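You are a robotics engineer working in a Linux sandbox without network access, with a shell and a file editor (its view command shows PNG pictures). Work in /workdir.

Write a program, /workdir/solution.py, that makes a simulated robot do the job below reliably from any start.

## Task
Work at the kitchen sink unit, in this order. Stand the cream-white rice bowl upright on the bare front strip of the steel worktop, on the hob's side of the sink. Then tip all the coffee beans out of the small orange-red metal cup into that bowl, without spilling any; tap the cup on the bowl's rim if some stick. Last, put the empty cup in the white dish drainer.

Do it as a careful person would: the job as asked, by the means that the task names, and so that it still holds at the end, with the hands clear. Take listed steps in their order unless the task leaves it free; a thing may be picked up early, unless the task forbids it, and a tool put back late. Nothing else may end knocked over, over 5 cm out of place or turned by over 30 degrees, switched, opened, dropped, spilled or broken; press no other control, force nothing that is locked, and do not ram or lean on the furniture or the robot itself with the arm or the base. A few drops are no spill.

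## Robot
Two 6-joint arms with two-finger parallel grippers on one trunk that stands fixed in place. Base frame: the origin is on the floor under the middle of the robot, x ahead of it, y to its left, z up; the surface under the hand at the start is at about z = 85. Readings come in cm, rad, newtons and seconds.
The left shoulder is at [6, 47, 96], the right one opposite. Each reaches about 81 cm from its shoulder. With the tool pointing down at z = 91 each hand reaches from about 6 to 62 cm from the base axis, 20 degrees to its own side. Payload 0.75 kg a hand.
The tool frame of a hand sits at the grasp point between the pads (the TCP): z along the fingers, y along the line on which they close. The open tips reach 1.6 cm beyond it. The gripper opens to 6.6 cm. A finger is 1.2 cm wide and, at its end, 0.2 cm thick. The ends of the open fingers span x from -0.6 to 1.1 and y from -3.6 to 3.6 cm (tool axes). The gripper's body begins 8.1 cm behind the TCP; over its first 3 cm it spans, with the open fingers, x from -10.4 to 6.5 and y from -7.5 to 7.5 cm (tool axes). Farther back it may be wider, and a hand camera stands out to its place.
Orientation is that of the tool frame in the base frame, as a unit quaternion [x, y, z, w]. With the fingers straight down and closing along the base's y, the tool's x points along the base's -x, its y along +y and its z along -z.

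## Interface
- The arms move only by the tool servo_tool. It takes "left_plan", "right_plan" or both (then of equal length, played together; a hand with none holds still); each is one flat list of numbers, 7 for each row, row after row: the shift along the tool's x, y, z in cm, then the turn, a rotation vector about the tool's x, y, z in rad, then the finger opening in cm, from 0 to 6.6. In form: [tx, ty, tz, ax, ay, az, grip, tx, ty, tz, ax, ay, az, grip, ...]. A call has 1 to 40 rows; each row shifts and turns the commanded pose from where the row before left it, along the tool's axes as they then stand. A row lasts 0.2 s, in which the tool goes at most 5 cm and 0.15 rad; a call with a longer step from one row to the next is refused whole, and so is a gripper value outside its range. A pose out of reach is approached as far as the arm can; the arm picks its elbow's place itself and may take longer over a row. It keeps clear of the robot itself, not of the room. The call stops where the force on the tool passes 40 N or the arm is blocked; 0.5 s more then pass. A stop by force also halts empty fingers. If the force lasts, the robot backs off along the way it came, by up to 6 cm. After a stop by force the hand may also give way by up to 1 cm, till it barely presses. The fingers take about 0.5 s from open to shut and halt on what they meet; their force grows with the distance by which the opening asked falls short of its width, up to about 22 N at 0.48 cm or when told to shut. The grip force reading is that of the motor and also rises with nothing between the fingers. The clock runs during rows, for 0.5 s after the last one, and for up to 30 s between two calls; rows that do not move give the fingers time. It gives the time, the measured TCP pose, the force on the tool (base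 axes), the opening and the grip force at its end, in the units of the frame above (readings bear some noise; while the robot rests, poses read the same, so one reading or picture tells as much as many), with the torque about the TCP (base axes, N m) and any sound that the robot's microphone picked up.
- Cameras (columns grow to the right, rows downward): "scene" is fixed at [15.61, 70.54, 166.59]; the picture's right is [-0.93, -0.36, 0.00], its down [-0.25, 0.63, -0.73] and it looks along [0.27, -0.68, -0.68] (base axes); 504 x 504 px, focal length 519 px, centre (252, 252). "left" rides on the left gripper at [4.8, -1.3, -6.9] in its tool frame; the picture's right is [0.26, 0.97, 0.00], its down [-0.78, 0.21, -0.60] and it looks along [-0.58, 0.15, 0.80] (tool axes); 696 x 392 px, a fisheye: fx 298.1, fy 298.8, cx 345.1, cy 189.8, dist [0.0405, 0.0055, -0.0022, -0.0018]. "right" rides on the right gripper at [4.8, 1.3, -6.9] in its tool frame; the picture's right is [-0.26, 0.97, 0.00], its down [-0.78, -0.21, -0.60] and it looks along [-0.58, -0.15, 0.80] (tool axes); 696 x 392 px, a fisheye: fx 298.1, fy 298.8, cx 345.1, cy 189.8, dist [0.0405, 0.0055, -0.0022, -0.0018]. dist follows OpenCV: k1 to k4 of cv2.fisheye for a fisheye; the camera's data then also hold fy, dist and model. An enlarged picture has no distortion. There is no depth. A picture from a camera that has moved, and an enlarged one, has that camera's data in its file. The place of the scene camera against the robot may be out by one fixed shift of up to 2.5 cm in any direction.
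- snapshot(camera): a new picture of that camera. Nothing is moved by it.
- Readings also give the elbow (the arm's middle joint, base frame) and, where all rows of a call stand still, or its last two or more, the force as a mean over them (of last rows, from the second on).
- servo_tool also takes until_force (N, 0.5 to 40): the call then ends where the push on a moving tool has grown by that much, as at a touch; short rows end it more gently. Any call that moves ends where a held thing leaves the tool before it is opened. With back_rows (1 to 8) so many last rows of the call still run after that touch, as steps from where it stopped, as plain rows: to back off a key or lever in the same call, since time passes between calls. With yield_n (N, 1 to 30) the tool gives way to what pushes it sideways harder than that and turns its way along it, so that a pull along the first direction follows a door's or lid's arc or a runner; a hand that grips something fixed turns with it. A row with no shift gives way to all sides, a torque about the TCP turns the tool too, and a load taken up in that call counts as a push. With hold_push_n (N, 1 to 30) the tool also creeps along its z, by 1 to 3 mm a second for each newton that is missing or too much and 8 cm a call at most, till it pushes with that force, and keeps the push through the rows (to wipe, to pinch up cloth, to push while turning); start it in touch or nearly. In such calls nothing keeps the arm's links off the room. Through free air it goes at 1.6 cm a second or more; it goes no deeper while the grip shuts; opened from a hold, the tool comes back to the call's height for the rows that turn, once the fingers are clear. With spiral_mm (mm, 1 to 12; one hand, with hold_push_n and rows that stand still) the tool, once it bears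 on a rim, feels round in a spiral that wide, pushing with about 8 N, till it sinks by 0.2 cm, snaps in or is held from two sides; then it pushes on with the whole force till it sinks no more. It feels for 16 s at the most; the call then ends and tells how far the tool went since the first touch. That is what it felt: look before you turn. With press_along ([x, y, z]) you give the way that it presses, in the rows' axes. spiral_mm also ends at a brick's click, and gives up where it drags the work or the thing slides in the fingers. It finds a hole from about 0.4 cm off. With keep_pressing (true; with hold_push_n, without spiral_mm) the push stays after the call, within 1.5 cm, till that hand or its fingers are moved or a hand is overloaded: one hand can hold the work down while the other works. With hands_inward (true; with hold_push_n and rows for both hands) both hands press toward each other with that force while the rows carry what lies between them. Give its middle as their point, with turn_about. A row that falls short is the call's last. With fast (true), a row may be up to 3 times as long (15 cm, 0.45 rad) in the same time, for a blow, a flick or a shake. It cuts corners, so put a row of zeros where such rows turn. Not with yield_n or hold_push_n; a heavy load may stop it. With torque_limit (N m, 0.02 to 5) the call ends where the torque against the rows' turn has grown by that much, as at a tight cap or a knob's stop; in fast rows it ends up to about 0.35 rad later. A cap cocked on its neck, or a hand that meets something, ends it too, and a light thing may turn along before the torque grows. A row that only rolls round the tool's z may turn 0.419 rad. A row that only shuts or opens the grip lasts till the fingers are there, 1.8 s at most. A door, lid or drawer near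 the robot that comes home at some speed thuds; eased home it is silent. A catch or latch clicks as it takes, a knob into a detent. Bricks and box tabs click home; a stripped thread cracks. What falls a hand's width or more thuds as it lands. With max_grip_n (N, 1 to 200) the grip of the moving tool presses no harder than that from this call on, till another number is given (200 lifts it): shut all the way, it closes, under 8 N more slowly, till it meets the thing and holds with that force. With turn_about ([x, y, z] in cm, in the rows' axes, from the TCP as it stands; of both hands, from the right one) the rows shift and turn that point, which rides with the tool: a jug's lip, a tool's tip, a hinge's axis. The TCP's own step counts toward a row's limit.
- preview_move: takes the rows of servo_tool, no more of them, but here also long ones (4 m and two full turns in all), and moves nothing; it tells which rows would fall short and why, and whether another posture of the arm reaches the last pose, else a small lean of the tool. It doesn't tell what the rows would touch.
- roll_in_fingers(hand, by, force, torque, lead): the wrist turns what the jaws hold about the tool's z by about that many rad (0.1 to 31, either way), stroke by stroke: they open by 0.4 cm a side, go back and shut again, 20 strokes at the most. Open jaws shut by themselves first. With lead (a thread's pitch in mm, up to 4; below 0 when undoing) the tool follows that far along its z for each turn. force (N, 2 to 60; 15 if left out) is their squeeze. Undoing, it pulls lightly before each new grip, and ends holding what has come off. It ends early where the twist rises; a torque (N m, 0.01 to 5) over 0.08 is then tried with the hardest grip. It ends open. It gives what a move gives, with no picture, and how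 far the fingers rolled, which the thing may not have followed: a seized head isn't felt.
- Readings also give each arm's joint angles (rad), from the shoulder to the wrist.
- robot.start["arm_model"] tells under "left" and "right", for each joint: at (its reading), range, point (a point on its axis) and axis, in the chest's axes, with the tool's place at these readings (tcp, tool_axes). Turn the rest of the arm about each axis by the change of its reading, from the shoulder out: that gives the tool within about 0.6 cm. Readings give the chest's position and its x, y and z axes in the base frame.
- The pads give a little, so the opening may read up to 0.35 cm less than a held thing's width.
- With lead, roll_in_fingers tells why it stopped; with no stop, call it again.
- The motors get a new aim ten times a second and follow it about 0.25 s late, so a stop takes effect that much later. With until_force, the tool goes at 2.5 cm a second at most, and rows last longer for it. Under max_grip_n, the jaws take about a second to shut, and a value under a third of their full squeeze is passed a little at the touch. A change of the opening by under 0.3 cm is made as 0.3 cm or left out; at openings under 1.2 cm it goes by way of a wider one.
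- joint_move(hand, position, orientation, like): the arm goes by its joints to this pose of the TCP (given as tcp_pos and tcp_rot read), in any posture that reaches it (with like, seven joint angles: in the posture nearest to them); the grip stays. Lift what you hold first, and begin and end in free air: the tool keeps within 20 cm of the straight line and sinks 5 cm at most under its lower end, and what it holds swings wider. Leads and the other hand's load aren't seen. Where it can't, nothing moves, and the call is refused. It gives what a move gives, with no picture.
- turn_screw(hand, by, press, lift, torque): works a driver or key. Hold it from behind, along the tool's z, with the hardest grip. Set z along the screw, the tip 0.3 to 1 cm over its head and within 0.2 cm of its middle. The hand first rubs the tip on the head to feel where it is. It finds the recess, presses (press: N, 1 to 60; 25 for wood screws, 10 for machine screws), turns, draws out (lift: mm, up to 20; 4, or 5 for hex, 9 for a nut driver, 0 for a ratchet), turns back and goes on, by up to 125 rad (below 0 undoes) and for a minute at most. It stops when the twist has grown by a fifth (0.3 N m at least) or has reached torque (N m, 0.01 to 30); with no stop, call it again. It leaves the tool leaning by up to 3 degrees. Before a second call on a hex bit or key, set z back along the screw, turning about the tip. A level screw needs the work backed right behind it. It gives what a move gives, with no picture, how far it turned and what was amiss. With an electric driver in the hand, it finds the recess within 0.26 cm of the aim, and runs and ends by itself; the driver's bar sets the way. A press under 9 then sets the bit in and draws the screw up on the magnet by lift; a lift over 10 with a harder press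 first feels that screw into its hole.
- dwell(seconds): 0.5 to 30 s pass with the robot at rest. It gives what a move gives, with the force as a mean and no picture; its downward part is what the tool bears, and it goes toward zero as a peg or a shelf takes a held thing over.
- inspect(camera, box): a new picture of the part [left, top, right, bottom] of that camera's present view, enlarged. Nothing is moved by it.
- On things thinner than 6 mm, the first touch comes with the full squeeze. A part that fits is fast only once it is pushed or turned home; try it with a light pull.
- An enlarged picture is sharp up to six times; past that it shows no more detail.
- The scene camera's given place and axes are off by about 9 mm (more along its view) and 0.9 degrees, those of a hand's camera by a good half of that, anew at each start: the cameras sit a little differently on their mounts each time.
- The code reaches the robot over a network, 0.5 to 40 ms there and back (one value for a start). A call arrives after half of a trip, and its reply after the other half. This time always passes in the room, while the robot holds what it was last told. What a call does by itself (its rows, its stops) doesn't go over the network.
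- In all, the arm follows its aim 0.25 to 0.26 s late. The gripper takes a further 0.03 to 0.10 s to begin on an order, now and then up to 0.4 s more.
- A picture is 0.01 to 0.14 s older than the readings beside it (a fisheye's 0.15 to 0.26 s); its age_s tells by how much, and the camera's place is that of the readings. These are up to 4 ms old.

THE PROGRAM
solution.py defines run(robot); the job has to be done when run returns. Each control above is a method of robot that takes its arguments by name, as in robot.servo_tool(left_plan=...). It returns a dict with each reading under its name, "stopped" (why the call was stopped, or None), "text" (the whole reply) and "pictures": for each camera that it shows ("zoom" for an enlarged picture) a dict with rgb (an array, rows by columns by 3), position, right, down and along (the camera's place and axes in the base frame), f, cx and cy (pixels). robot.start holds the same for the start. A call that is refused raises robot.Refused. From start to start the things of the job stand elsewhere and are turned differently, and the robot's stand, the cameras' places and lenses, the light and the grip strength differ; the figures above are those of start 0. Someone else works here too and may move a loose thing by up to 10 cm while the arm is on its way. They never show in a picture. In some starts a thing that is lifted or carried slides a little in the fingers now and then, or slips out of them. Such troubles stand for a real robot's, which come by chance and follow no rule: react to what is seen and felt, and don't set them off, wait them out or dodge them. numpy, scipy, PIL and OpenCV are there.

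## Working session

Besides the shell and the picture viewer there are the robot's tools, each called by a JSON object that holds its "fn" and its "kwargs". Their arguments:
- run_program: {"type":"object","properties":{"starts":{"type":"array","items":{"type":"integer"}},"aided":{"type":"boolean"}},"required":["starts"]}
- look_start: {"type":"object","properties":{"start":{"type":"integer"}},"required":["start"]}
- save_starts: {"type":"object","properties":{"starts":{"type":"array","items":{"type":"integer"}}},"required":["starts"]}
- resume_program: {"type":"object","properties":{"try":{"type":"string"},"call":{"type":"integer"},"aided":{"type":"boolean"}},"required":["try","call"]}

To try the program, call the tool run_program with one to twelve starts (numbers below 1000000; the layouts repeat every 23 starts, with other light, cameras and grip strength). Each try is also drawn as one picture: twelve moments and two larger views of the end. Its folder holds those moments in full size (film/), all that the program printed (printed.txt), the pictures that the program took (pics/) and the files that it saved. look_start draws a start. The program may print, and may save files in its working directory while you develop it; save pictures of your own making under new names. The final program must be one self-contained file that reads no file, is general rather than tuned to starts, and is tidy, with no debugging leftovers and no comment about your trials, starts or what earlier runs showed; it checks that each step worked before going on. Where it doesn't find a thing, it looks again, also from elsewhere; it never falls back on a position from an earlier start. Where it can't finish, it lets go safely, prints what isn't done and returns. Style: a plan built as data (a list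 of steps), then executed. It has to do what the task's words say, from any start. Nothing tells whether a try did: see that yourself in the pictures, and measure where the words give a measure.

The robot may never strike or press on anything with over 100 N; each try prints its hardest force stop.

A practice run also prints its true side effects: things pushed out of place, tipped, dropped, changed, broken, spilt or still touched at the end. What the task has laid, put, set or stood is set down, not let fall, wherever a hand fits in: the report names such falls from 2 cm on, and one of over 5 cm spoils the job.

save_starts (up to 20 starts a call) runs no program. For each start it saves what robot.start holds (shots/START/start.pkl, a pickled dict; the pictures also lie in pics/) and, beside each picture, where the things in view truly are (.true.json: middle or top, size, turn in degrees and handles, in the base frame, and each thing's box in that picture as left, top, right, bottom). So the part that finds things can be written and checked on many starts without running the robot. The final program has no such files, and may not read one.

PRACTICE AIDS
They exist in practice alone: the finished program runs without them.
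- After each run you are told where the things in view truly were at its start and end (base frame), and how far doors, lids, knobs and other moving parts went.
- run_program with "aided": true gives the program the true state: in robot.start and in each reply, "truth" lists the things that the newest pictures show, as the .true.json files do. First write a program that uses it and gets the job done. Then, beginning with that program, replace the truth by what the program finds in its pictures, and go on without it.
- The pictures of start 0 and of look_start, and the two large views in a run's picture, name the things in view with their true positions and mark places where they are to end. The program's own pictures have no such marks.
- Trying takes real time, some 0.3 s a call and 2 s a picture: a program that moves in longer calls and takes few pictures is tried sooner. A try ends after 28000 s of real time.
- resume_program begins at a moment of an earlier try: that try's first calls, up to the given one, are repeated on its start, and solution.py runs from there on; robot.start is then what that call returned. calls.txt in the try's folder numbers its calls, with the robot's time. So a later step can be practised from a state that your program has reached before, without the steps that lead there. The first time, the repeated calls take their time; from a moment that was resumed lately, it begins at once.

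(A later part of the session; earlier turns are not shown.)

```bash
cd /workdir && cat src/40_job.py; cat dev/hooks.py; cat mk.sh dev/v.sh
```

```text
# ---------------------------------------------------------------- the job

class Job:
    """The steps of the job, and what is known of its progress."""

    def __init__(self, robot):
        self.robot, self.kitchen = robot, Kitchen()
        self.arm, self.idle = Arm(robot, "left"), Arm(robot, "right")
        self.seen = set()           # the things that were seen in their place since last handled
        self.scene_before = None    # the scene camera's view when the drainer was last found
        self.held = None            # the load's pose in the tool frame
        self.taken_at = None        # the tool's pose where its load was picked up
        self.setting = None         # the tool's pose where it is to set the bowl down
        self.showings = itertools.cycle(SHOWINGS)
        self.surveyed = self.poured = self.cup_empty = self.bowl_filled = False

    # What holds.

    def bowl_stands(self):
        return "bowl" in self.seen and self.kitchen.on_strip(self.kitchen.at["bowl"])

    def cup_stowed(self):
        return self.poured and "cup" in self.seen and self.kitchen.in_drainer(self.kitchen.at["cup"].p)

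    def hands_clear(self):
        return all(arm.parked() and not arm.load for arm in (self.arm, self.idle))

    # Looking.

    def note(self, name, pose):
        """Keep a sighting. A slight lean is taken for true of the cup alone, which may stand on a lip."""
        level = name != "cup" and tilt(pose) < UPRIGHT_TILT
        self.kitchen.at[name] = Pose(pose.p, rot_z(bearing(pose.R[:, 0]))) if level else pose
        self.seen.add(name)

    def scene(self):
        return View(self.robot.snapshot(camera="scene")["pictures"]["scene"])

    def find_all(self, calibrating=False):
        """Let the hand look round, and note every thing that it sees and does not hold."""
        self.scene_before = self.scene()
        views = self.arm.look_round()
        if calibrating:
            self.arm.calibrate(views)
        for name, looks in LOOKS.items():
            self.seen.discard(name)
            if name != self.arm.load and (found := looks.find(views)):
                self.note(name, found)

    def make_out(self, name, viewpoints, go):
        """Look from one viewpoint after another till the thing is told; a toppled one takes three views."""
        views = []
        self.seen.discard(name)
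        for viewpoint in filter(None, viewpoints):
            go(viewpoint)
            views.append(self.arm.look())
            found = LOOKS[name].find(views, self.kitchen.at[name])
            if found and (tilt(found) < UPRIGHT_TILT or len(views) >= 3):
                self.note(name, found)
                break
        return name in self.seen

    def locate(self, name):
        """Find the bowl or the cup afresh: from above, else from the sides, else from all round."""
        ways = (20, (0, 0, -1)), (30, (0, 0.6, -1)), (30, (0, -0.6, -1)), (30, (0.8, 0, -1))
        viewpoints = (plan_viewpoint(self.arm, self.kitchen.at[name].p, distance, np.array(direction))
                      for distance, direction in ways)
        if not self.make_out(name, viewpoints, self.arm.travel):
            self.find_all()
        if name not in self.seen:
            raise Trouble(f"the {name} is not to be seen")

    def drainer_stayed(self):
        """Whether the scene camera shows the drainer as before; if not, it is found afresh."""
        outline = self.kitchen.at["drainer"].to_world(drainer_loops()[0])
        if share_unmoved(self.scene_before, self.scene(), outline) > 0.25:
            return True
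        self.find_all()
        if "drainer" not in self.seen:
            raise Trouble("the drainer is not to be seen")
        return False

    def check_grip(self):
        """See how the load now sits in the fingers."""
        view = self.arm.look()
        tool = view.pose.then(self.arm.mount.inverse())
        in_fingers = bowl_in_fingers if self.arm.load == "bowl" else cup_in_fingers
        if load := in_fingers(view, tool, self.held):
            self.held = tool.inverse().then(load)

    def beans_in_cup(self):
        """Show the cup's inside to the other hand's camera."""
        shown, seeing = self.kitchen.showing(self.arm, self.idle, self.held, *next(self.showings))
        if not shown:
            raise Trouble("the cup cannot be shown to the other hand")
        self.arm.travel(shown)
        try:
            self.idle.travel(seeing)
            box = cup_box(self.idle.look(), self.arm.pose.then(self.held).p)
            return beans_in_mouth(View(self.robot.inspect(camera=self.idle.side, box=box)["pictures"]["zoom"]))
        finally:
            self.idle.park()

    # Handling.

    def require(self, plan, what):
        """Pass a plan on; where this arm has none, the work goes over to the other."""
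        if plan is None:
            self.surveyed = False
            raise Trouble(f"the {self.arm.side} arm has no way to {what}")
        return plan

    def pick_up(self, name, grasp, held):
        """Close in on a thing, aiming anew at each stop; grip it, and lift it a little."""
        arm, thing = self.arm, self.kitchen.at[name]
        hold, half_hidden = thing.to_local(grasp.p), LOOKS[name]._replace(least_support=0.55)
        arm.travel(grasp.backed(8))
        arm.grip = OPENING[name]
        for back in (8, 4.5):
            arm.track([grasp.backed(back)], rows=2)
            _, seen = half_hidden.fit([arm.look()], [thing], (0.6, 0.6, 0.6, 3, 3, 0))
            if not seen or norm(seen.p - thing.p) > 1.5:
                raise Trouble(f"the {name} is no longer where it was")
            thing, grasp = seen, Pose(seen.to_world(hold), grasp.R)
        arm.track([grasp], rows=2, step=0.8)
        arm.settle()
        self.seen.discard(name)
        arm.set_grip(0)
        arm.load, self.held, self.taken_at = name, held, grasp.shifted(self.kitchen.way_out(name))
        arm.move(grasp.lifted(1), self.taken_at.lifted(1.5), self.taken_at.lifted(3), step=0.6)

    def set_down(self, pose, leeway):
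        """From above the pose, lower the load till it stands, at most leeway too high; let go and draw back."""
        arm, name, place = self.arm, self.arm.load, pose.then(self.held).p
        self.check_grip()
        pose = holding(self.held, place, pose.R)
        hang = min(lowest(pose.then(self.held), SHELLS[name]), lowest(pose, FINGERTIPS))
        too_high = arm.lower_to_touch(pose.lifted(self.kitchen.floor_under(place) - hang))
        if too_high > leeway:
            arm.move(above(pose), step=1.2, rest=4)
            raise Trouble(f"the {name} met something {too_high:.1f} cm above where it should stand")
        self.kitchen.at[name], arm.load = Pose(arm.pose.then(self.held).p, np.eye(3)), None
        arm.set_grip(OPENING[name])
        arm.move(arm.aim.lifted(2), above(arm.aim).lifted(1), step=1.2, rest=4)
        arm.settle(1.0)
        arm.grip = OPEN

    def put_back(self):
        """Set down what the hand holds where it was picked up."""
        if self.arm.load:
            over = above(self.taken_at)
            self.arm.move(self.arm.aim.at_least(CARRY_Z), over.at_least(CARRY_Z), over)
            self.set_down(self.taken_at, 4)

    def recover(self):
        """After a trouble: take note of a lost load, and bring an empty hand up into free air."""
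        arm = self.arm
        if arm.load and arm.gap < LEAST_GAP[arm.load]:
            place = at_height(arm.pose.then(self.held).p, self.kitchen.at[arm.load].p[2])
            self.kitchen.at[arm.load], arm.load = Pose(place, np.eye(3)), None
        if not arm.load:
            arm.grip = max(arm.grip, OPENING["bowl"])
            arm.move(arm.aim.at_least(TRAVEL_Z), step=1.2, rest=3)
            arm.grip = OPEN

    # The steps.

    def survey(self):
        """Change to the other arm, and let it look round to find its own errors and the things."""
        self.put_back()
        self.arm, self.idle = self.idle, self.arm
        self.idle.park()
        self.find_all(calibrating=True)
        if missing := [name for name in LOOKS if name not in self.kitchen.at]:
            raise Trouble(f"the {self.arm.side} hand did not see the " + " or the ".join(missing))
        self.surveyed = True

    def take_bowl(self):
        arm, kitchen, last = self.arm, self.kitchen, self.kitchen.at["bowl"]
        self.put_back()
        if "cup" not in self.seen:
            self.locate("cup")
        self.locate("bowl")
        if self.bowl_stands():
            return
        if norm(kitchen.at["bowl"].p - last.p) > 1.5:
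            self.drainer_stayed()
        pourers = [one for one in (arm, self.idle) if kitchen.cup_grasp(one) and kitchen.stowage(one, SQUARE_GRIP)]
        pinch, held, self.setting = self.require(kitchen.bowl_move(arm, pourers), "move the bowl")
        self.pick_up("bowl", pinch, held)
        arm.move(levelled(held, arm.goal.backed(5).at_least(CARRY_Z)), step=1.5, rest=3)
        arm.settle(1.0)
        self.check_grip()
        if lowest(arm.goal.then(self.held), SHELLS["bowl"]) < DRAINER_TOP_Z + 1.5:
            self.put_back()
            raise Trouble("the bowl has slid down the fingers")

    def stand_bowl(self):
        over = above(self.setting)
        try:
            self.arm.move(self.arm.goal.at_least(CARRY_Z), over.at_least(CARRY_Z), over, swing=0.08)
            self.set_down(self.setting, 2.5)
        except Trouble:
            if self.arm.gap >= LEAST_GAP["bowl"]:
                self.seen.discard("cup")
                self.put_back()
            raise
        self.locate("bowl")
        if not self.bowl_stands():
            raise Trouble("the bowl does not stand upright on the strip")

    def take_cup(self):
        arm, kitchen = self.arm, self.kitchen
        self.locate("cup")
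        if self.cup_stowed():
            return
        if not self.cup_empty:
            self.require(kitchen.pour(arm, kitchen.at["bowl"], SQUARE_GRIP), "pour into the bowl")
        self.require(kitchen.stowage(arm, SQUARE_GRIP), "reach into the drainer")
        self.pick_up("cup", *self.require(kitchen.cup_grasp(arm), "grip the cup"))
        self.check_grip()

    def aim_at_bowl(self):
        """Carry the cup, nearly upright, to where the bowl shows beside it, and see where that is now."""
        arm, bowl = self.arm, self.kitchen.at["bowl"]
        yaw, _ = self.require(self.kitchen.pour(arm, bowl, self.held), "pour into the bowl")
        yaws, leans = yaw + np.arange(-30, 31, 10), grip_lean(self.held) - np.array([15, 20, 25])
        viewpoints = (plan_viewpoint(arm, bowl.p, distance, -UP, yaws + turned, leans)
                      for distance, turned in ((20, 0), (30, 0), (30, 45), (30, -45)))
        arm.move(arm.goal.at_least(TRAVEL_Z), step=1.2)
        self.make_out("bowl", viewpoints, partial(arm.move, step=1.5, swing=0.08))
        if not self.bowl_stands():
            raise Trouble("the bowl is no longer to be seen standing on the strip")

    def pour(self, tap=False):
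        """Turn the cup over above the bowl, allowing for how it sits in the fingers, and turn it back."""
        arm = self.arm
        self.aim_at_bowl()
        self.check_grip()
        bowl = self.kitchen.at["bowl"]
        style = self.kitchen.pour(arm, bowl, self.held)
        if not style or abs(grip_lean(self.held) - CUP_GRIP_LEAN) > 20:
            self.put_back()
            raise Trouble("the cup cannot be poured as it is held")
        passed = pour_path(bowl, self.held, *style)[:1]
        arm.move(passed[0].lifted(2.5), step=1.5, swing=0.08)
        try:
            for first, last, swing in ((0, 7, 0.1), (7, 13, 0.1), (13, 19, 0.03), (19, 25, 0.03)):
                self.check_grip()
                leg = pour_path(bowl, self.held, *style)[first:last]
                passed += leg
                arm.track(leg, swing=swing)
            arm.send([], rest=8)
            self.poured = True
            if tap:
                self.tap(bowl, passed)
        finally:
            if arm.gap >= LEAST_GAP["cup"]:
                arm.move(*[pose.lifted(2) for pose in reversed(passed)])

    def tap(self, bowl, path):
        """Knock the overturned cup's side on the bowl's rim, so lightly that the bowl does not tip."""
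        arm = self.arm
        self.check_grip()
        touch = self.kitchen.tap(arm, bowl, self.held, path)
        if not touch:
            raise Trouble("there is no room to tap the cup on the rim")
        arm.track([arm.goal.lifted(1), touch.lifted(3), touch.lifted(1.5)])
        arm.settle()
        raised = arm.aim
        arm.send([raised.lifted(by) for stroke in (1.3, 1.5, 1.7) for by in (-stroke, -stroke, 1.5, 0, 0)])
        arm.track([touch.lifted(3)])

    def empty_cup(self):
        self.cup_empty = not self.beans_in_cup()
        if not self.cup_empty:
            self.pour(tap=True)

    def stow_cup(self):
        arm = self.arm
        self.check_grip()
        pose = self.require(self.kitchen.stowage(arm, self.held), "set the cup in the drainer")
        over = above(pose)
        arm.travel(over.shifted(-8 * unit(flat(over.p - arm.shoulder))).at_least(CARRY_Z))
        if not self.drainer_stayed():
            return
        arm.move(over)
        self.set_down(pose, 1.8)
        self.locate("cup")
        if not self.cup_stowed():
            raise Trouble("the cup is not in the drainer")

    def check_bowl(self):
        self.locate("bowl")
        self.bowl_filled = beans_in_bowl(self.arm.look(), self.kitchen.at["bowl"])
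        if not self.bowl_filled:
            raise Trouble("the bowl shows no beans")

    def withdraw(self):
        self.put_back()
        self.arm.park()
        self.idle.park()


class Step(NamedTuple):
    name: str
    action: Callable
    done: Callable
    vital: bool = True      # whether the later steps have to wait for this one


PLAN = [
    Step("find the things", Job.survey, lambda job: job.surveyed),
    Step("take the bowl", Job.take_bowl, lambda job: job.arm.load == "bowl" or job.bowl_stands()),
    Step("stand the bowl on the front strip", Job.stand_bowl, Job.bowl_stands),
    Step("take the cup", Job.take_cup, lambda job: job.arm.load == "cup" or job.cup_stowed()),
    Step("tip the beans into the bowl", Job.pour, lambda job: job.poured),
    Step("get the last bean out of the cup", Job.empty_cup, lambda job: job.cup_empty, vital=False),
    Step("put the cup in the drainer", Job.stow_cup, Job.cup_stowed),
    Step("see the beans in the bowl", Job.check_bowl, lambda job: job.bowl_filled, vital=False),
    Step("draw the hands back", Job.withdraw, Job.hands_clear),
]
TRIES = 5


def attempt(job, name, action):
    """Run an action; on trouble say so and get the hand out of it."""
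    try:
        action(job)
    except Trouble as trouble:
        print(f"Trouble, trying to {name}: {trouble}.")
        if action is not Job.recover:
            attempt(job, "get clear", Job.recover)


def run(robot):
    """Keep working on the first step of the plan that does not hold, till all do or one runs out of tries."""
    job, tries = Job(robot), Counter()
    while True:
        step = next((step for step in PLAN if not step.done(job) and (step.vital or tries[step] < TRIES)), None)
        if step is None or tries[step] == TRIES:
            break
        tries[step] += 1
        attempt(job, step.name, step.action)
    if not job.hands_clear():
        attempt(job, "let go", Job.withdraw)
    undone = [step.name for step in PLAN if not step.done(job)]
    print("Not done: " + "; ".join(undone) + "." if undone else "The job is done.")


# ======== development hooks (not part of the program)
import pickle, sys, time, traceback
np.set_printoptions(precision=2,suppress=True,linewidth=220)
DEV={'truth':{}, 'log':[], 'trace':[], 'job':None, 'calls':0,'t':0}
def trace(*a): DEV['trace'].append(' '.join(str(x) for x in a))
def dev_truth(reply):
    for t in reply.get('truth') or []: DEV['truth'][t['name']]=t
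def T(name):
    for k,t in DEV['truth'].items():
        if name in k: return t
    return {}
def dev_where():
    f=sys._getframe();names=[]
    while f:
        if isinstance(f.f_locals.get('self'),(Job,Arm)) and f.f_code.co_name not in('send','look') and not f.f_code.co_name.startswith(('<','dev')): names.append(f.f_code.co_name)
        f=f.f_back
    return '/'.join(names[::-1])
class Proxy:
    def __init__(s,r): s.r=r;s.start=r.start;s.Refused=r.Refused;dev_truth(r.start)
    def servo_tool(s,**k):
        reply=s.r.servo_tool(**k);dev_truth(reply);DEV['calls']+=1;DEV['t']=reply['t'];job=DEV['job']
        h='left' if 'left_plan' in k else 'right';arm=job.arm if job.arm.side==h else job.idle
        arm.read(reply)
        ex=[l for l in reply['text'].split('\n') if not l.startswith(('stops so far','left_','right_','chest','t:','right joints','left joints'))]
        b,c=T('rice bowl'),T('bean cup')
        trace(DEV['calls'],h[0],reply['t'],dev_where(),'p',arm.pose.p,'-goal',arm.pose.p-arm.goal.p,'F',np.round(reply[h+'_wrist_force']),'gap',arm.gap,ex or '','B',b.get('centre'),b.get('tilt'),'C',c.get('centre'),c.get('tilt'))
        return reply
    def pic(s,reply):
        dev_truth(reply);DEV['calls']+=1;job=DEV['job']
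        pic=dict(list(reply['pictures'].values())[0]);rgb=pic.pop('rgb');pic['png']=cv2.imencode('.png',rgb)[1].tobytes()
        DEV['log'].append(dict(tag=dev_where(),pic=pic,cam=list(reply['pictures'])[0],truth=dict(DEV['truth']),at={k:tuple(v) for k,v in job.kitchen.at.items()},held=job.held and tuple(job.held),
            arms={a.side:dict(offsets=a.offsets,mount=tuple(a.mount),told=tuple(a.told_mount),pose=tuple(a.pose),gap=a.gap) for a in (job.arm,job.idle)}))
        trace(DEV['calls'],'PIC',len(DEV['log'])-1,dev_where());return reply
    def snapshot(s,**k): return s.pic(s.r.snapshot(**k))
    def inspect(s,**k): return s.pic(s.r.inspect(**k))
def dev_wrap(cls,name,after):
    old=getattr(cls,name) if cls else globals()[name]
    def dev_new(*a,**k):
        t=time.process_time();r=old(*a,**k);after(r,time.process_time()-t,*a,**k);return r
    setattr(cls,name,dev_new) if cls else globals().__setitem__(name,dev_new)
dev_wrap(Job,'__init__',lambda r,t,job,robot:DEV.__setitem__('job',job))
dev_wrap(None,'fit_outline',lambda r,t,views,o,guess,*a:trace('      fit',r[0].p,'tilt %.0f'%tilt(r[0]),'shift',r[0].p-guess.p,'support',r[1] if len(r[1])<5 else r[1].max().round(2)))
dev_wrap(Job,'note',lambda r,t,job,name,pose:trace('      NOTE',name,pose.p,'tilt %.0f'%tilt(pose),'true',T({'hob':'worktop','cup':'bean cup','bowl':'rice bowl'}.get(name,name)).get('top' if name=='hob' else 'centre')))
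dev_wrap(Job,'check_grip',lambda r,t,job:trace('      HELD',job.arm.load,job.held.p,'lean %.0f'%grip_lean(job.held),'tilt %.0f'%tilt(job.arm.pose.then(job.held)),'mid',job.arm.pose.then(job.held).to_world([0,0,-2.9 if job.arm.load=='bowl' else -2.55]),'true',*[T('rice bowl' if job.arm.load=='bowl' else 'bean cup').get(k) for k in ('centre','tilt')]))
dev_wrap(Arm,'calibrate',lambda r,t,arm,v:trace('      CAL',arm.offsets,arm.mount.p-arm.told_mount.p,'%.1fs'%t))
def dev_pose(x): return (x.p,'%.0f/%.0f'%(bearing(x.R[:,2]),angle_between(x.R[:,2],-UP)))
for _n in ('bowl_move','cup_grasp','pour','stowage','tap'):
    dev_wrap(Kitchen,_n,lambda r,t,k,arm,*a,_n=_n:trace('      PLAN',_n,arm.side,'%.1fs'%t,dev_pose(r) if isinstance(r,Pose) else r if r is None or _n=='pour' else [dev_pose(x) for x in r[::2]]))
dev_wrap(Arm,'lower_to_touch',lambda r,t,arm,p:trace('      TOUCH %.2f'%r))
dev_wrap(None,'beans_in_mouth',lambda r,t,*a:trace('      BEANS_IN_CUP',r))
dev_wrap(None,'beans_in_bowl',lambda r,t,view,bowl:trace('      BEANS_IN_BOWL',r,np.percentile(sample(view.grey,view.pixels(bowl.to_world([ring(radius,1.2-BOWL_HEIGHT) for radius in np.linspace(0.3,2.5,8)]))),[5,15,30,50,90])))
_print=print
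def print(*a): trace('>>>',*a);_print(*a)
_run=run
def run(robot):
    try: _run(Proxy(robot))
    except Exception: print(traceback.format_exc())
    finally:
        pickle.dump(DEV['log'],open('log.pkl','wb'));open('trace.txt','w').write('\n'.join(DEV['trace'])+'\n')
dev_wrap(None,'share_unmoved',lambda r,t,*a:trace('      UNMOVED %.2f'%r))
#!/bin/bash
# usage: mk.sh [extra dev files]   (no arguments: the final program)
cd /workdir && cat src/00_head.py src/10_geom.py src/15_sight.py src/20_arm.py src/30_kitchen.py src/40_job.py "$@" > solution.py && python3 -c "import ast;ast.parse(open('solution.py').read())" && wc -l solution.py
#!/bin/bash
# v.sh run [from-pattern] [lines]
sed -e 's/np.float64//g; s/array//g; s/the readings are from after.*one.//; s/  */ /g; s/\[ /[/g' /workdir/runs/$1/trace.txt | grep -v "survey/look_round" | awk -v p="${2:-.}" '$0~p{f=1} f' | head -${3:-60} | cut -c1-${4:-200}
```

```bash
cd /workdir && cat dev/ed.py; cat dev/scen.py; cat dev/p_force.py 2>/dev/null | head -120; ls dev runs | tr '\n' ' '
```

```text
def sub(p,*pairs):
    p='/workdir/src/'+p;s=open(p).read()
    for a,b in zip(pairs[::2],pairs[1::2]):
        assert s.count(a)==1,(p,a,s.count(a))
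        s=s.replace(a,b)
    open(p,'w').write(s)
def between(p,a,b,new):
    p='/workdir/src/'+p;s=open(p).read();i=s.index(a);j=s.index(b,i) if b else len(s)
    open(p,'w').write(s[:i]+new+s[j:])
import pickle,sys
m={}
for a in sys.argv[1:]:
    n,s=map(int,a.split(':'));st=pickle.load(open(f'/workdir/shots/{n}/start.pkl','rb'));m[tuple(st['right_tcp_pos']+st['left_tcp_pos'])]=s
src=open('/workdir/dev/p_force.py').read()
src=src[:src.index('_run2=run')]+f'''SCENARIOS={m}
_run2=run
def run(robot):
    here=np.r_[robot.start['right_tcp_pos'],robot.start['left_tcp_pos']]
    dev_scenario(SCENARIOS[min(SCENARIOS,key=lambda k:norm(here-k))])
    _run2(robot)
'''
open('/workdir/dev/p_force_now.py','w').write(src)
# dev: forced troubles, chosen by the start's first reading
import os
def dev_drop(arm):
    trace('>>> FORCED DROP of',arm.load,arm.pose.p)
    arm.robot.servo_tool(**{arm.side+'_plan':[0,0,0,0,0,0,OPEN if arm.load=='cup' else 2.5]*4})
    arm.robot.servo_tool(**{arm.side+'_plan':[0,0,0,0,0,0,0]*4})
def dev_once(cls,name,cond,act,before=False):
    old=getattr(cls,name);state=[]
    def dev_new(*a,**k):
        if before and not state and cond(*a): state.append(1);act(*a)
        r=old(*a,**k)
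        if not before and not state and cond(*a): state.append(1);act(*a)
        return r
    setattr(cls,name,dev_new)
    PLAN[:]=[st._replace(action=dev_new) if st.action is old else st for st in PLAN]
def dev_shift(job,name,by): trace('>>> FAKE SHIFT',name);job.kitchen.at[name]=job.kitchen.at[name].shifted(np.array(by,float))
def dev_raise(*a): raise Trouble('forced')
def dev_scenario(s):
    trace('>>> SCENARIO',s);_print('scenario',s)
    if s==1: dev_once(Job,'pick_up',lambda j,n,*a:n=='bowl',lambda j,*a:(j.arm.move(j.arm.goal.lifted(2.5)),dev_drop(j.arm)))
    if s==2: dev_once(Job,'set_down',lambda j,*a:j.arm.load=='bowl',lambda j,*a:dev_drop(j.arm),True)
    if s==3: dev_once(Job,'pick_up',lambda j,n,*a:n=='cup',lambda j,*a:(j.arm.move(j.arm.goal.lifted(2)),dev_drop(j.arm)))
    if s==4: dev_once(Job,'stow_cup',lambda j:True,lambda j:dev_drop(j.arm),True)
    if s==5: dev_once(Job,'set_down',lambda j,*a:j.arm.load=='cup',lambda j,*a:dev_drop(j.arm),True)
    if s==6:
        dev_once(Job,'survey',lambda j:True,lambda j:(dev_shift(j,'cup',(1,8,0)),dev_shift(j,'bowl',(5,-6,0))))
        dev_once(Job,'take_cup',lambda j:True,lambda j:dev_shift(j,'bowl',(0,9,0)),True)
        dev_once(Job,'stow_cup',lambda j:True,lambda j:setattr(j.scene_before,'grey',np.roll(j.scene_before.grey,25,1)),True)
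    if s==7:
        dev_once(Job,'set_down',lambda j,*a:j.arm.load=='bowl',dev_raise,True)
        dev_once(Job,'aim_at_bowl',lambda j:True,lambda j:(j.put_back(),dev_raise()))
    if s==8:
        old=Job.pick_up;done=set()
        def dev_pick(j,name,grasp,held):
            if name not in done:
                done.add(name);by=np.array((0,4.,0) if name=='cup' else (2.5,1.5,0));dev_shift(j,name,by);grasp=grasp.shifted(by)
            return old(j,name,grasp,held)
        Job.pick_up=dev_pick
    if s in (9,10):
        old2=Arm.set_grip;done2=[]
        def dev_grip(arm,o):
            if o==0 and not done2: done2.append(1);arm.track([arm.goal.backed(1.2 if s==9 else 2.0)]);arm.settle()
            old2(arm,o)
        Arm.set_grip=dev_grip
    if s==11:
        global POUR_TILT
        POUR_TILT=108
        dev_once(Job,'empty_cup',lambda j:True,lambda j:globals().__setitem__('POUR_TILT',130),True)
    if s==12:
        def dev_slack(j,*a):
            j.arm.move(j.arm.goal.lifted(3.5),rest=2);trace('>>> FORCED SLACK');j.arm.robot.servo_tool(right_plan=[0,0,0,0,0,0,OPEN]*4);j.arm.robot.servo_tool(right_plan=[0,0,-1.5,0,0,0,OPEN]*3+[0,0,0,0,0,0,0]*4+[0,0,1.5,0,0,0,0]*3)
        dev_once(Job,'pick_up',lambda j,n,*a:n=='cup',dev_slack)
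_run2=run
def run(robot):
    import hashlib
    key=hashlib.md5(robot.start['pictures']['scene']['rgb'].tobytes()).hexdigest()
    _print(os.getcwd(),list(robot.start)[-4:])
    dev_scenario(SCENARIOS.get(tuple(np.round(robot.start['right_tcp_pos'],1)),0))
    _run2(robot)
dev: aided.py b1.py b10.py b2.py b3.py b4.py b5.py b6.py b7.py b8.py b9.py base0.py base1.py cal1.py cal2.py cal3.py cal4.py cal5.py cam.py des.py devhooks.py e1.py e2.py e3.py e4.py ed.py errfit.py hooks.py kin.py lib.py logs.py p1.py p2.py p3.py p_beans.py p_force.py p_force_now.py p_tap.py pv.py scen.py sheet.py survey.py t1.py t2.py t3.py t5.py t6.py t7.py t8.py t9.py tr.py two.py v.sh zooms.py  runs: 002_start1 004_start0 005_start0 006_start0 007_start0 008_start0 009_start0 010_start23 011_start24 011_start25 011_start26 011_start27 011_start28 011_start29 011_start30 011_start31 011_start32 011_start33 011_start35 011_start36 012_start24 012_start26 012_start27 012_start28 012_start29 012_start30 012_start31 012_start32 012_start33 012_start36 013_start25 013_start36 013_start37 013_start38 014_start25 014_start34 014_start35 014_start37 014_start39 014_start40 014_start41 014_start59 015_start13 015_start2 015_start20 015_start7 016_start13 017_start13 017_start2 017_start20 017_start42 017_start43 017_start44 018_start45 018_start46 018_start47 018_start48 018_start49 018_start50 018_start51 018_start52 018_start53 018_start54 018_start55 018_start56 019_start1 019_start10 019_start2 019_start3 019_start4 019_start5 019_start6 019_start7 019_start8 019_start9 020_start11 020_start12 020_start14 020_start15 020_start16 020_start3 020_start4 020_start6 
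```

```bash
cd /workdir && grep -n -E ">>>|NOTE|PLAN|TOUCH|stopped" runs/020_start12/trace.txt | sed -e 's/np.float64//g; s/array//g; s/  */ /g' | cut -c1-220 | head -80
```

```text
1:>>> SCENARIO 4
39: NOTE hob [ 56.88 -31.27 86.7 ] tilt 0 true [32.0, -28.0, 85.0]
41: NOTE drainer [54.53 2.73 94.33] tilt 1 true [54.7, 2.7, 90.1]
43: NOTE bowl [50.81 2.69 91.83] tilt 2 true [51.0, 2.9, 89.0]
45: NOTE cup [27.9 -7.67 90.01] tilt 0 true [28.1, -7.5, 87.5]
51: NOTE bowl [50.8 2.67 91.87] tilt 2 true [51.0, 2.9, 89.0]
52: PLAN cup_grasp right 0.1s [(([27.89, -7.65, 88.21]), '35/55')]
53: PLAN stowage right 1.0s (([57.3 , 4.62, 89.4 ]), '30/55')
54: PLAN cup_grasp left 0.1s [(([27.89, -7.65, 88.21]), '-40/55')]
55: PLAN stowage left 1.2s (([57.5 , 3.13, 89.4 ]), '0/55')
56: PLAN pour right 0.1s (-10, -1)
57: PLAN bowl_move right 0.2s [(([46.7 , -0.77, 91.02]), '40/19'), (([ 26.53, -28.46, 90.05]), '-0/23')]
121: TOUCH -0.30
129: NOTE bowl [ 32.25 -28.61 90.79] tilt 5 true [32.3, -28.3, 88.0]
135: NOTE cup [27.81 -7.59 90.43] tilt 1 true [28.1, -7.5, 87.5]
136: PLAN pour right 0.1s (-10, -1)
137: PLAN stowage right 1.0s (([57.3 , 4.62, 89.4 ]), '30/55')
138: PLAN cup_grasp right 0.1s [(([27.83, -7.6 , 88.63]), '35/55')]
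159: PLAN pour right 0.1s (-10, -1)
178: NOTE bowl [ 32.25 -28.39 90.89] tilt 1 true [32.3, -28.3, 88.0]
183: PLAN pour right 0.1s (-10, -1)
235:>>> FORCED DROP of cup [ 31.49 -11.06 101.33]
239:>>> Trouble, trying to put the cup in the drainer: the cup is not between the fingers.
292: NOTE cup [34.79 1.07 87.71] tilt 84 true [33.0, -0.4, 87.6]
293: PLAN stowage right 1.0s (([57.3 , 4.62, 89.4 ]), '30/55')
294: PLAN cup_grasp right 0.0s None
295:>>> Trouble, trying to take the cup: the right arm has no way to grip the cup.
334: NOTE hob [ 56.8 -30.59 87.11] tilt 1 true [32.0, -28.0, 85.0]
349: NOTE bowl [76.39 29.91 92.16] tilt 2 true [32.3, -28.3, 88.0]
363: NOTE cup [34.48 1.44 88.11] tilt 83 true [33.0, -0.4, 87.6]
415: NOTE bowl [74.68 30.38 92.15] tilt 2 true [32.3, -28.3, 88.0]
418: PLAN cup_grasp left 0.0s None
419: PLAN cup_grasp right 0.0s None
420: PLAN bowl_move left 0.1s None
421:>>> Trouble, trying to take the bowl: the left arm has no way to move the bowl.
460: NOTE hob [ 56.88 -31.3 86.69] tilt 0 true [32.0, -28.0, 85.0]
462: NOTE drainer [54.51 2.7 94.24] tilt 1 true [54.7, 2.7, 90.1]
476: NOTE bowl [ 32.1 -28.47 90.82] tilt 2 true [32.3, -28.3, 88.0]
490: NOTE cup [34.78 1. 87.73] tilt 83 true [33.0, -0.4, 87.6]
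506: NOTE cup [34.75 1.02 87.67] tilt 85 true [33.0, -0.4, 87.6]
507: PLAN stowage right 0.9s (([57.49, 3.1 , 89.4 ]), '20/55')
508: PLAN cup_grasp right 0.0s None
509:>>> Trouble, trying to take the cup: the right arm has no way to grip the cup.
548: NOTE hob [ 56.91 -30.64 86.96] tilt 0 true [32.0, -28.0, 85.0]
563: NOTE bowl [74.61 29.33 92.66] tilt 2 true [32.3, -28.3, 88.0]
577: NOTE cup [34.71 1.33 87.87] tilt 84 true [33.0, -0.4, 87.6]
583: NOTE bowl [75.08 30.34 91.75] tilt 3 true [32.3, -28.3, 88.0]
584: PLAN cup_grasp left 0.0s None
585: PLAN cup_grasp right 0.0s None
586: PLAN bowl_move left 0.1s None
587:>>> Trouble, trying to take the bowl: the left arm has no way to move the bowl.
626: NOTE hob [ 56.83 -31.3 86.91] tilt 0 true [32.0, -28.0, 85.0]
628: NOTE drainer [54.51 2.67 94.61] tilt 1 true [54.7, 2.7, 90.1]
642: NOTE bowl [ 32. -28.45 90.95] tilt 1 true [32.3, -28.3, 88.0]
656: NOTE cup [34.74 1.06 88.02] tilt 83 true [33.0, -0.4, 87.6]
672: NOTE cup [34.71 1.03 87.96] tilt 84 true [33.0, -0.4, 87.6]
673: PLAN stowage right 1.0s (([57.29, 4.56, 89.4 ]), '30/55')
674: PLAN cup_grasp right 0.0s None
675:>>> Trouble, trying to take the cup: the right arm has no way to grip the cup.
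678:>>> Not done: find the things; take the cup; put the cup in the drainer; see the beans in the bowl.
```

```bash
cd /workdir && for r in 020_start4 020_start11; do echo == $r; grep -n -E ">>>|NOTE|PLAN|TOUCH|stopped|HELD" runs/$r/trace.txt | sed -e 's/np.float64//g; s/array//g; s/  */ /g' | awk '/FORCED/{f=1} f' | cut -c1-200 | head -40; done
```

```text
== 020_start4
231:>>> FORCED DROP of cup [ 35.37 -10.74 101.72]
235:>>> Trouble, trying to put the cup in the drainer: the cup is not between the fingers.
288: NOTE cup [ 33.52 -23.93 89.74] tilt 12 true [34.7, -23.4, 87.5]
289: PLAN stowage right 1.0s (([61.9, -0.9, 89.4]), '20/55')
290: PLAN cup_grasp right 0.1s [(([ 33.77, -23.64, 87.98]), '-51/52')]
296:>>> Trouble, trying to take the cup: the cup is no longer where it was.
332: NOTE cup [ 33.39 -23.72 89.87] tilt 7 true [34.7, -23.4, 87.5]
333: PLAN stowage right 0.9s (([61.9, -0.9, 89.4]), '20/55')
334: PLAN cup_grasp right 0.1s [(([ 33.44, -23.92, 88.08]), '-56/61')]
354: HELD cup [-1.68 -0.18 -0.24] lean 71 tilt 9 mid [ 33.78 -24.08 89.31] true [34.5, -23.5, 89.5] 179
358: HELD cup [-1.68 -0.18 -0.26] lean 71 tilt 9 mid [ 33.79 -24.04 89.32] true [34.6, -23.5, 89.5] 179
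359: PLAN stowage right 1.0s (([65.47, 2.47, 89.58]), '40/64')
368: HELD cup [-0.89 -0.03 0.09] lean 75 tilt 12 mid [63.42 0.69 97.31] true [64.0, 1.4, 97.4] 179
388: TOUCH -0.47
413: NOTE cup [64.9 2.1 91.56] tilt 1 true [66.1, 3.0, 88.7]
419: NOTE bowl [ 36.82 -33.99 90.97] tilt 4 true [37.5, -33.4, 88.0]
424:>>> The job is done.
== 020_start11
223:>>> FORCED DROP of cup [ 35.07 -10.56 101.89]
227:>>> Trouble, trying to put the cup in the drainer: the cup is not between the fingers.
280: NOTE cup [ 35.58 -20.78 89.55] tilt 12 true [36.7, -20.6, 87.5]
281: PLAN stowage right 0.9s (([58.54, 6.07, 89.4 ]), '50/55')
282: PLAN cup_grasp right 0.1s [(([ 35.61, -20.42, 87.79]), '-66/45')]
288:>>> Trouble, trying to take the cup: the cup is no longer where it was.
329: NOTE cup [ 35.63 -20.66 89.07] tilt 11 true [36.7, -20.6, 87.5]
330: PLAN stowage right 0.8s (([58.54, 6.07, 89.4 ]), '50/55')
331: PLAN cup_grasp right 0.1s [(([ 35.71, -20.34, 87.3 ]), '-65/47')]
337:>>> Trouble, trying to take the cup: the cup is no longer where it was.
378: NOTE cup [ 35.64 -20.69 89.05] tilt 11 true [36.7, -20.6, 87.5]
379: PLAN stowage right 0.8s (([58.54, 6.07, 89.4 ]), '50/55')
380: PLAN cup_grasp right 0.1s [(([ 35.74, -20.36, 87.28]), '-64/47')]
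386:>>> Trouble, trying to take the cup: the cup is no longer where it was.
427: NOTE cup [ 35.68 -20.75 88.93] tilt 11 true [36.7, -20.6, 87.5]
428: PLAN stowage right 0.7s (([58.54, 6.07, 89.4 ]), '50/55')
429: PLAN cup_grasp right 0.0s [(([ 35.75, -20.43, 87.16]), '-71/46')]
435:>>> Trouble, trying to take the cup: the cup is no longer where it was.
438:>>> Not done: take the cup; put the cup in the drainer; see the beans in the bowl.
```

```bash
cd /workdir && for r in 020_start6 020_start16; do echo == $r; grep -n -E ">>>|NOTE|PLAN|TOUCH|stopped|HELD" runs/$r/trace.txt | sed -e 's/np.float64//g; s/array//g; s/  */ /g' | cut -c1-180 | head -75; done
```

```text
== 020_start6
1:>>> SCENARIO 6
39: NOTE hob [ 62.53 -41.04 86.85] tilt 0 true [37.0, -38.0, 85.0]
41: NOTE drainer [60.13 -7.24 94.46] tilt 1 true [59.7, -7.3, 90.1]
43: NOTE bowl [56.3 -7.01 91.98] tilt 2 true [56.0, -7.1, 89.0]
45: NOTE cup [33.23 -1.45 90.23] tilt 5 true [32.7, -1.5, 87.7]
46:>>> FAKE SHIFT cup
47:>>> FAKE SHIFT bowl
65: NOTE bowl [56.42 -6.94 91.87] tilt 3 true [56.0, -7.1, 89.0]
68: PLAN cup_grasp right 0.1s [(([34.07, 6.55, 88.43]), '6/50')]
69: PLAN stowage right 1.2s (([63.3 , -8.31, 89.4 ]), '0/55')
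70: PLAN cup_grasp left 0.1s [(([34.07, 6.55, 88.43]), '0/50')]
71: PLAN stowage left 0.6s (([57.36, -9.14, 89.4 ]), '-50/55')
72: PLAN pour right 0.1s (-30, -1)
73: PLAN bowl_move right 0.3s [(([ 52.32, -10.38, 91.02]), '40/19'), (([ 33.43, -41.68, 90.05]), '40/23')]
105: HELD bowl [-0.12 -5.25 1.15] lean 20 tilt 1 mid [ 55.19 -7.93 100.66] true [54.8, -8.2, 100.6] 1
117: HELD bowl [-0.12 -5.24 1.11] lean 20 tilt 3 mid [ 36.57 -38.91 99.14] true [36.2, -39.1, 99.1] 3
138: TOUCH -0.21
146: NOTE bowl [ 38.14 -37.85 90.99] tilt 0 true [37.7, -38.0, 88.0]
147:>>> FAKE SHIFT bowl
153: NOTE cup [33.28 -1.23 90.51] tilt 5 true [32.7, -1.5, 87.7]
154: PLAN pour right 0.1s (-10, -1)
155: PLAN stowage right 1.2s (([63.3 , -8.31, 89.4 ]), '0/55')
156: PLAN cup_grasp right 0.1s [(([33.19, -1.35, 88.71]), '13/51')]
175: HELD cup [-0.64 -0.03 -0.84] lean 50 tilt 4 mid [32.58 -1.87 88.21] true [32.4, -2.0, 88.2] 5
176: PLAN pour right 0.1s (-10, -1)
200: NOTE bowl [ 38.08 -37.89 90.87] tilt 1 true [37.7, -38.0, 88.0]
204: HELD cup [-0.66 0.07 -1.24] lean 47 tilt 22 mid [ 28.06 -14.68 108.39] true [27.9, -14.8, 108.3] 24
205: PLAN pour right 0.1s (-30, -1)
210: HELD cup [-1.02 0.07 -1.95] lean 43 tilt 4 mid [ 37.96 -37.66 98.51] true [37.7, -37.9, 98.4] 2
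220: HELD cup [-1.02 0.07 -1.95] lean 43 tilt 45 mid [ 37.43 -41.1 95.59] true [37.2, -40.6, 96.1] 50
229: HELD cup [-1.02 0.07 -1.95] lean 43 tilt 52 mid [ 41.05 -39.44 95.42] true [40.0, -39.2, 95.8] 58
239: HELD cup [-1.02 0.07 -1.95] lean 43 tilt 86 mid [ 40.81 -39.23 94.87] true [39.7, -38.9, 94.8] 92
260: HELD cup [-1.02 0.07 -1.95] lean 43 tilt 46 mid [ 37.28 -10.82 101.43] true [36.7, -9.4, 103.2] 42
261: PLAN stowage right 1.0s (([59.43, -9. , 89.08]), '0/43')
300: NOTE hob [ 62.56 -41.05 86.85] tilt 0 true [37.0, -38.0, 85.0]
302: NOTE drainer [60.08 -7.08 94.47] tilt 1 true [59.7, -7.3, 90.1]
316: NOTE bowl [35.15 -8.93 90.79] tilt 3 true [37.7, -38.0, 88.0]
321: HELD cup [-1.02 0.07 -1.95] lean 43 tilt 10 mid [30.08 -2.24 98.9 ] true [29.9, -2.2, 101.8] 7
344: TOUCH -1.03
353: NOTE cup [33.01 -1.15 90.63] tilt 0 true [32.5, -1.3, 87.7]
405: NOTE bowl [48.4 -9.04 91.01] tilt 43 true [37.7, -38.0, 88.0]
408: PLAN cup_grasp right 0.1s [(([33. , -1.15, 88.83]), '20/55')]
409: PLAN stowage right 1.0s (([63.26, -8.16, 89.4 ]), '0/55')
410: PLAN cup_grasp left 0.1s [(([33. , -1.15, 88.83]), '-20/55')]
411: PLAN stowage left 0.5s (([57.32, -8.98, 89.4 ]), '-50/55')
412: PLAN bowl_move right 0.1s None
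413:>>> Trouble, trying to take the bowl: the right arm has no way to move the bowl.
452: NOTE hob [ 64.13 -40.13 86.96] tilt 0 true [37.0, -38.0, 85.0]
454: NOTE drainer [60.96 -6.18 94.67] tilt 1 true [59.7, -7.3, 90.1]
456: NOTE bowl [ 39.56 -37.08 91.17] tilt 2 true [37.7, -38.0, 88.0]
458: NOTE cup [33.91 -0.37 90.37] tilt 7 true [32.5, -1.3, 87.7]
464: NOTE cup [33.83 -0.36 90.85] tilt 3 true [32.5, -1.3, 87.7]
465: PLAN stowage left 0.5s (([58.25, -8.15, 89.4 ]), '-50/55')
466: PLAN cup_grasp left 0.1s [(([33.73, -0.42, 89.06]), '-1/52')]
472:>>> Trouble, trying to take the cup: the cup is no longer where it was.
479: NOTE cup [37.7 -4.61 90.61] tilt 1 true [36.5, -5.7, 87.5]
480: PLAN stowage left 0.5s (([58.25, -8.15, 89.4 ]), '-50/55')
481: PLAN cup_grasp left 0.1s [(([37.7 , -4.64, 88.81]), '-1/55')]
500: HELD cup [-1.56 0.2 -1.05] lean 56 tilt 2 mid [37.25 -4.23 87.73] true [36.1, -5.3, 87.6] 1
504: HELD cup [-1.56 0.21 -1.08] lean 56 tilt 1 mid [37.24 -4.23 87.8 ] true [36.0, -5.3, 87.6] 1
505: PLAN stowage left 0.5s None
506:>>> Trouble, trying to put the cup in the drainer: the left arm has no way to set the cup in the drainer.
511: HELD cup [-1.55 0.16 -1.11] lean 56 tilt 2 mid [34.71 -4.65 96.3 ] true [33.5, -5.6, 96.1] 1
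532: TOUCH 0.06
574: NOTE hob [ 62.55 -40.98 86.86] tilt 0 true [37.0, -38.0, 85.0]
576: NOTE drainer [60.16 -7.2 94.46] tilt 1 true [59.7, -7.3, 90.1]
591: NOTE cup [36.43 -5.69 90.07] tilt 0 true [36.1, -5.8, 87.5]
597: NOTE bowl [ 38.22 -37.83 90.83] tilt 2 true [37.7, -38.0, 88.0]
603: NOTE cup [36.49 -5.64 90.48] tilt 1 true [36.1, -5.8, 87.5]
604: PLAN stowage right 1.2s (([63.34, -8.27, 89.4 ]), '0/55')
605: PLAN cup_grasp right 0.1s [(([36.48, -5.62, 88.68]), '0/55')]
624: HELD cup [-1.62 -0.02 -0.81] lean 56 tilt 2 mid [36.26 -5.89 88.79] true [35.9, -6.1, 88.8] 2
628: HELD cup [-1.61 -0.05 -0.84] lean 56 tilt 2 mid [36.25 -5.87 88.84] true [36.0, -6.1, 88.9] 2
629: PLAN stowage right 1.2s (([62.91, -6.77, 89.4 ]), '10/56')
638: HELD cup [-1.68 0.12 -0.89] lean 55 tilt 1 mid [60.47 -7.08 98.96] true [60.2, -7.4, 98.8] 1
== 020_start16
1:>>> SCENARIO 12
39: NOTE hob [ 56.6 -36.9 86.9] tilt 0 true [32.0, -33.0, 85.0]
41: NOTE drainer [54.65 -2.89 94.52] tilt 1 true [54.7, -2.3, 90.1]
43: NOTE bowl [50.91 -2.87 92.03] tilt 2 true [51.0, -2.1, 89.0]
57: NOTE cup [ 27.98 -15.03 90.1 ] tilt 2 true [28.1, -14.6, 87.5]
63: NOTE bowl [50.88 -2.89 92.09] tilt 2 true [51.0, -2.1, 89.0]
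64: PLAN cup_grasp right 0.1s [(([ 27.93, -15.03, 88.3 ]), '31/54')]
65: PLAN stowage right 1.2s (([57.82, -4.01, 89.4 ]), '0/55')
66: PLAN cup_grasp left 0.1s [(([ 27.93, -15.03, 88.3 ]), '-46/54')]
67: PLAN stowage left 1.0s (([56.51, -5.68, 89.4 ]), '-30/55')
68: PLAN pour right 0.1s (-40, -1)
69: PLAN bowl_move right 0.2s [(([46.79, -6.32, 91.24]), '40/19'), (([ 26.96, -33.42, 90.05]), '-30/23')]
99: HELD bowl [ 0.24 -5.04 0.61] lean 18 tilt 2 mid [ 49.66 -4.18 101.13] true [49.8, -3.4, 101.0] 2
111: HELD bowl [ 0.22 -5.03 0.62] lean 19 tilt 4 mid [ 30.34 -35.46 99.57] true [30.9, -35.1, 99.5] 3
133: TOUCH -0.12
141: NOTE bowl [ 31.97 -36.06 90.94] tilt 1 true [32.5, -35.7, 88.0]
147: NOTE cup [ 27.88 -14.92 90.54] tilt 1 true [28.1, -14.6, 87.5]
148: PLAN pour right 0.1s (-40, -1)
149: PLAN stowage right 1.2s (([57.82, -4.01, 89.4 ]), '0/55')
150: PLAN cup_grasp right 0.1s [(([ 27.91, -14.92, 88.74]), '30/56')]
167:>>> FORCED SLACK
171:>>> Trouble, trying to take the cup: the cup is not between the fingers.
178: NOTE cup [ 27.94 -15.37 90.54] tilt 1 true [28.2, -15.0, 87.5]
179: PLAN pour right 0.1s (-40, -1)
180: PLAN stowage right 1.0s (([57.82, -4.01, 89.4 ]), '0/55')
181: PLAN cup_grasp right 0.1s [(([ 27.97, -15.36, 88.74]), '30/56')]
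200: HELD cup [-0.41 0.18 -1.04] lean 35 tilt 20 mid [ 28.05 -15.43 89.1 ] true [28.4, -15.1, 89.1] 20
201: PLAN pour right 0.1s (-30, -1)
208: NOTE bowl [ 31.9 -36.06 90.88] tilt 1 true [32.5, -35.7, 88.0]
212: HELD cup [ 0.54 0.09 -0.82] lean 4 tilt 6 mid [ 34.25 -24.83 99.27] true [34.7, -24.4, 99.2] 6
213: PLAN pour right 0.1s (-30, -1)
218: HELD cup [ 0.52 0.1 -1.44] lean 2 tilt 54 mid [ 26.16 -16.35 97.93] true [26.5, -16.0, 97.9] 53
238: TOUCH 0.06
241:>>> Trouble, trying to tip the beans into the bowl: the cup cannot be poured as it is held.
294: NOTE cup [ 25.35 -16.95 88.26] tilt 79 true [27.7, -15.4, 87.8]
295: PLAN pour right 0.1s (-40, -1)
296: PLAN stowage right 1.1s (([57.82, -4.01, 89.4 ]), '0/55')
297: PLAN cup_grasp right 0.1s [(([ 26.89, -16.09, 87.9 ]), '29/24')]
317: HELD cup [-1.43 0.09 -0.79] lean 56 tilt 79 mid [ 27.41 -16.1 89.84] true [27.5, -15.6, 89.8] 76
318: PLAN pour right 0.1s (-40, -1)
321:>>> Trouble, trying to tip the beans into the bowl: the right arm was stopped: out of reach.
323:>>> Trouble, trying to take the bowl: the right arm was stopped: out of reach.
328: HELD cup [-1.44 0.09 -0.78] lean 56 tilt 82 mid [ 26.74 -16.21 100.32] true [26.8, -15.8, 100.3] 79
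351: TOUCH 0.14
405: NOTE cup [ 25.24 -17.23 88.34] tilt 78 true [27.6, -15.7, 87.8]
411: NOTE bowl [ 31.98 -36.07 90.96] tilt 0 true [32.5, -35.7, 88.0]
427: NOTE cup [ 25.24 -17.22 88.35] tilt 78 true [27.6, -15.7, 87.8]
428: PLAN pour right 0.1s (-40, -1)
429: PLAN stowage right 1.0s (([57.82, -4.01, 89.4 ]), '0/55')
430: PLAN cup_grasp right 0.1s [(([ 26.79, -16.38, 87.97]), '27/23')]
451: HELD cup [-1.5 0.14 -0.95] lean 54 tilt 77 mid [ 27.54 -16.2 90.69] true [27.6, -15.7, 90.6] 76
452: PLAN pour right 0.1s (-40, -1)
455:>>> Trouble, trying to tip the beans into the bowl: the right arm was stopped: out of reach.
457:>>> Trouble, trying to take the bowl: the right arm was stopped: out of reach.
462: HELD cup [-1.54 0.1 -0.81] lean 56 tilt 80 mid [ 26.45 -16.56 100.11] true [26.5, -16.1, 100.1] 77
475: TOUCH 2.66
529: NOTE cup [ 24.22 -17.48 88.27] tilt 79 true [26.6, -16.1, 87.8]
535: NOTE bowl [ 32.06 -36.17 90.9 ] tilt 3 true [32.5, -35.7, 88.0]
551: NOTE cup [ 24.24 -17.49 88.22] tilt 80 true [26.6, -16.1, 87.8]
552: PLAN pour right 0.1s (-40, -1)
553: PLAN stowage right 1.1s (([57.82, -4.01, 89.4 ]), '0/55')
554: PLAN cup_grasp right 0.1s [(([ 25.82, -16.7 , 87.9 ]), '25/25')]
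578: HELD cup [-1.23 0.14 -0.91] lean 41 tilt 65 mid [ 26.59 -16.46 90.22] true [26.7, -15.9, 90.0] 64
579: PLAN pour right 0.1s (-30, -1)
582:>>> Trouble, trying to tip the beans into the bowl: the right arm was stopped: out of reach.
587: HELD cup [-1.29 0.16 -0.97] lean 42 tilt 68 mid [ 25.49 -17.02 100.09] true [25.7, -16.5, 99.8] 65
609: TOUCH 0.22
613:>>> Not done: take the bowl; stand the bowl on the front strip; take the cup; tip the beans into the bowl; get the last bean out of the cup; put the cup in the drainer; see the
```

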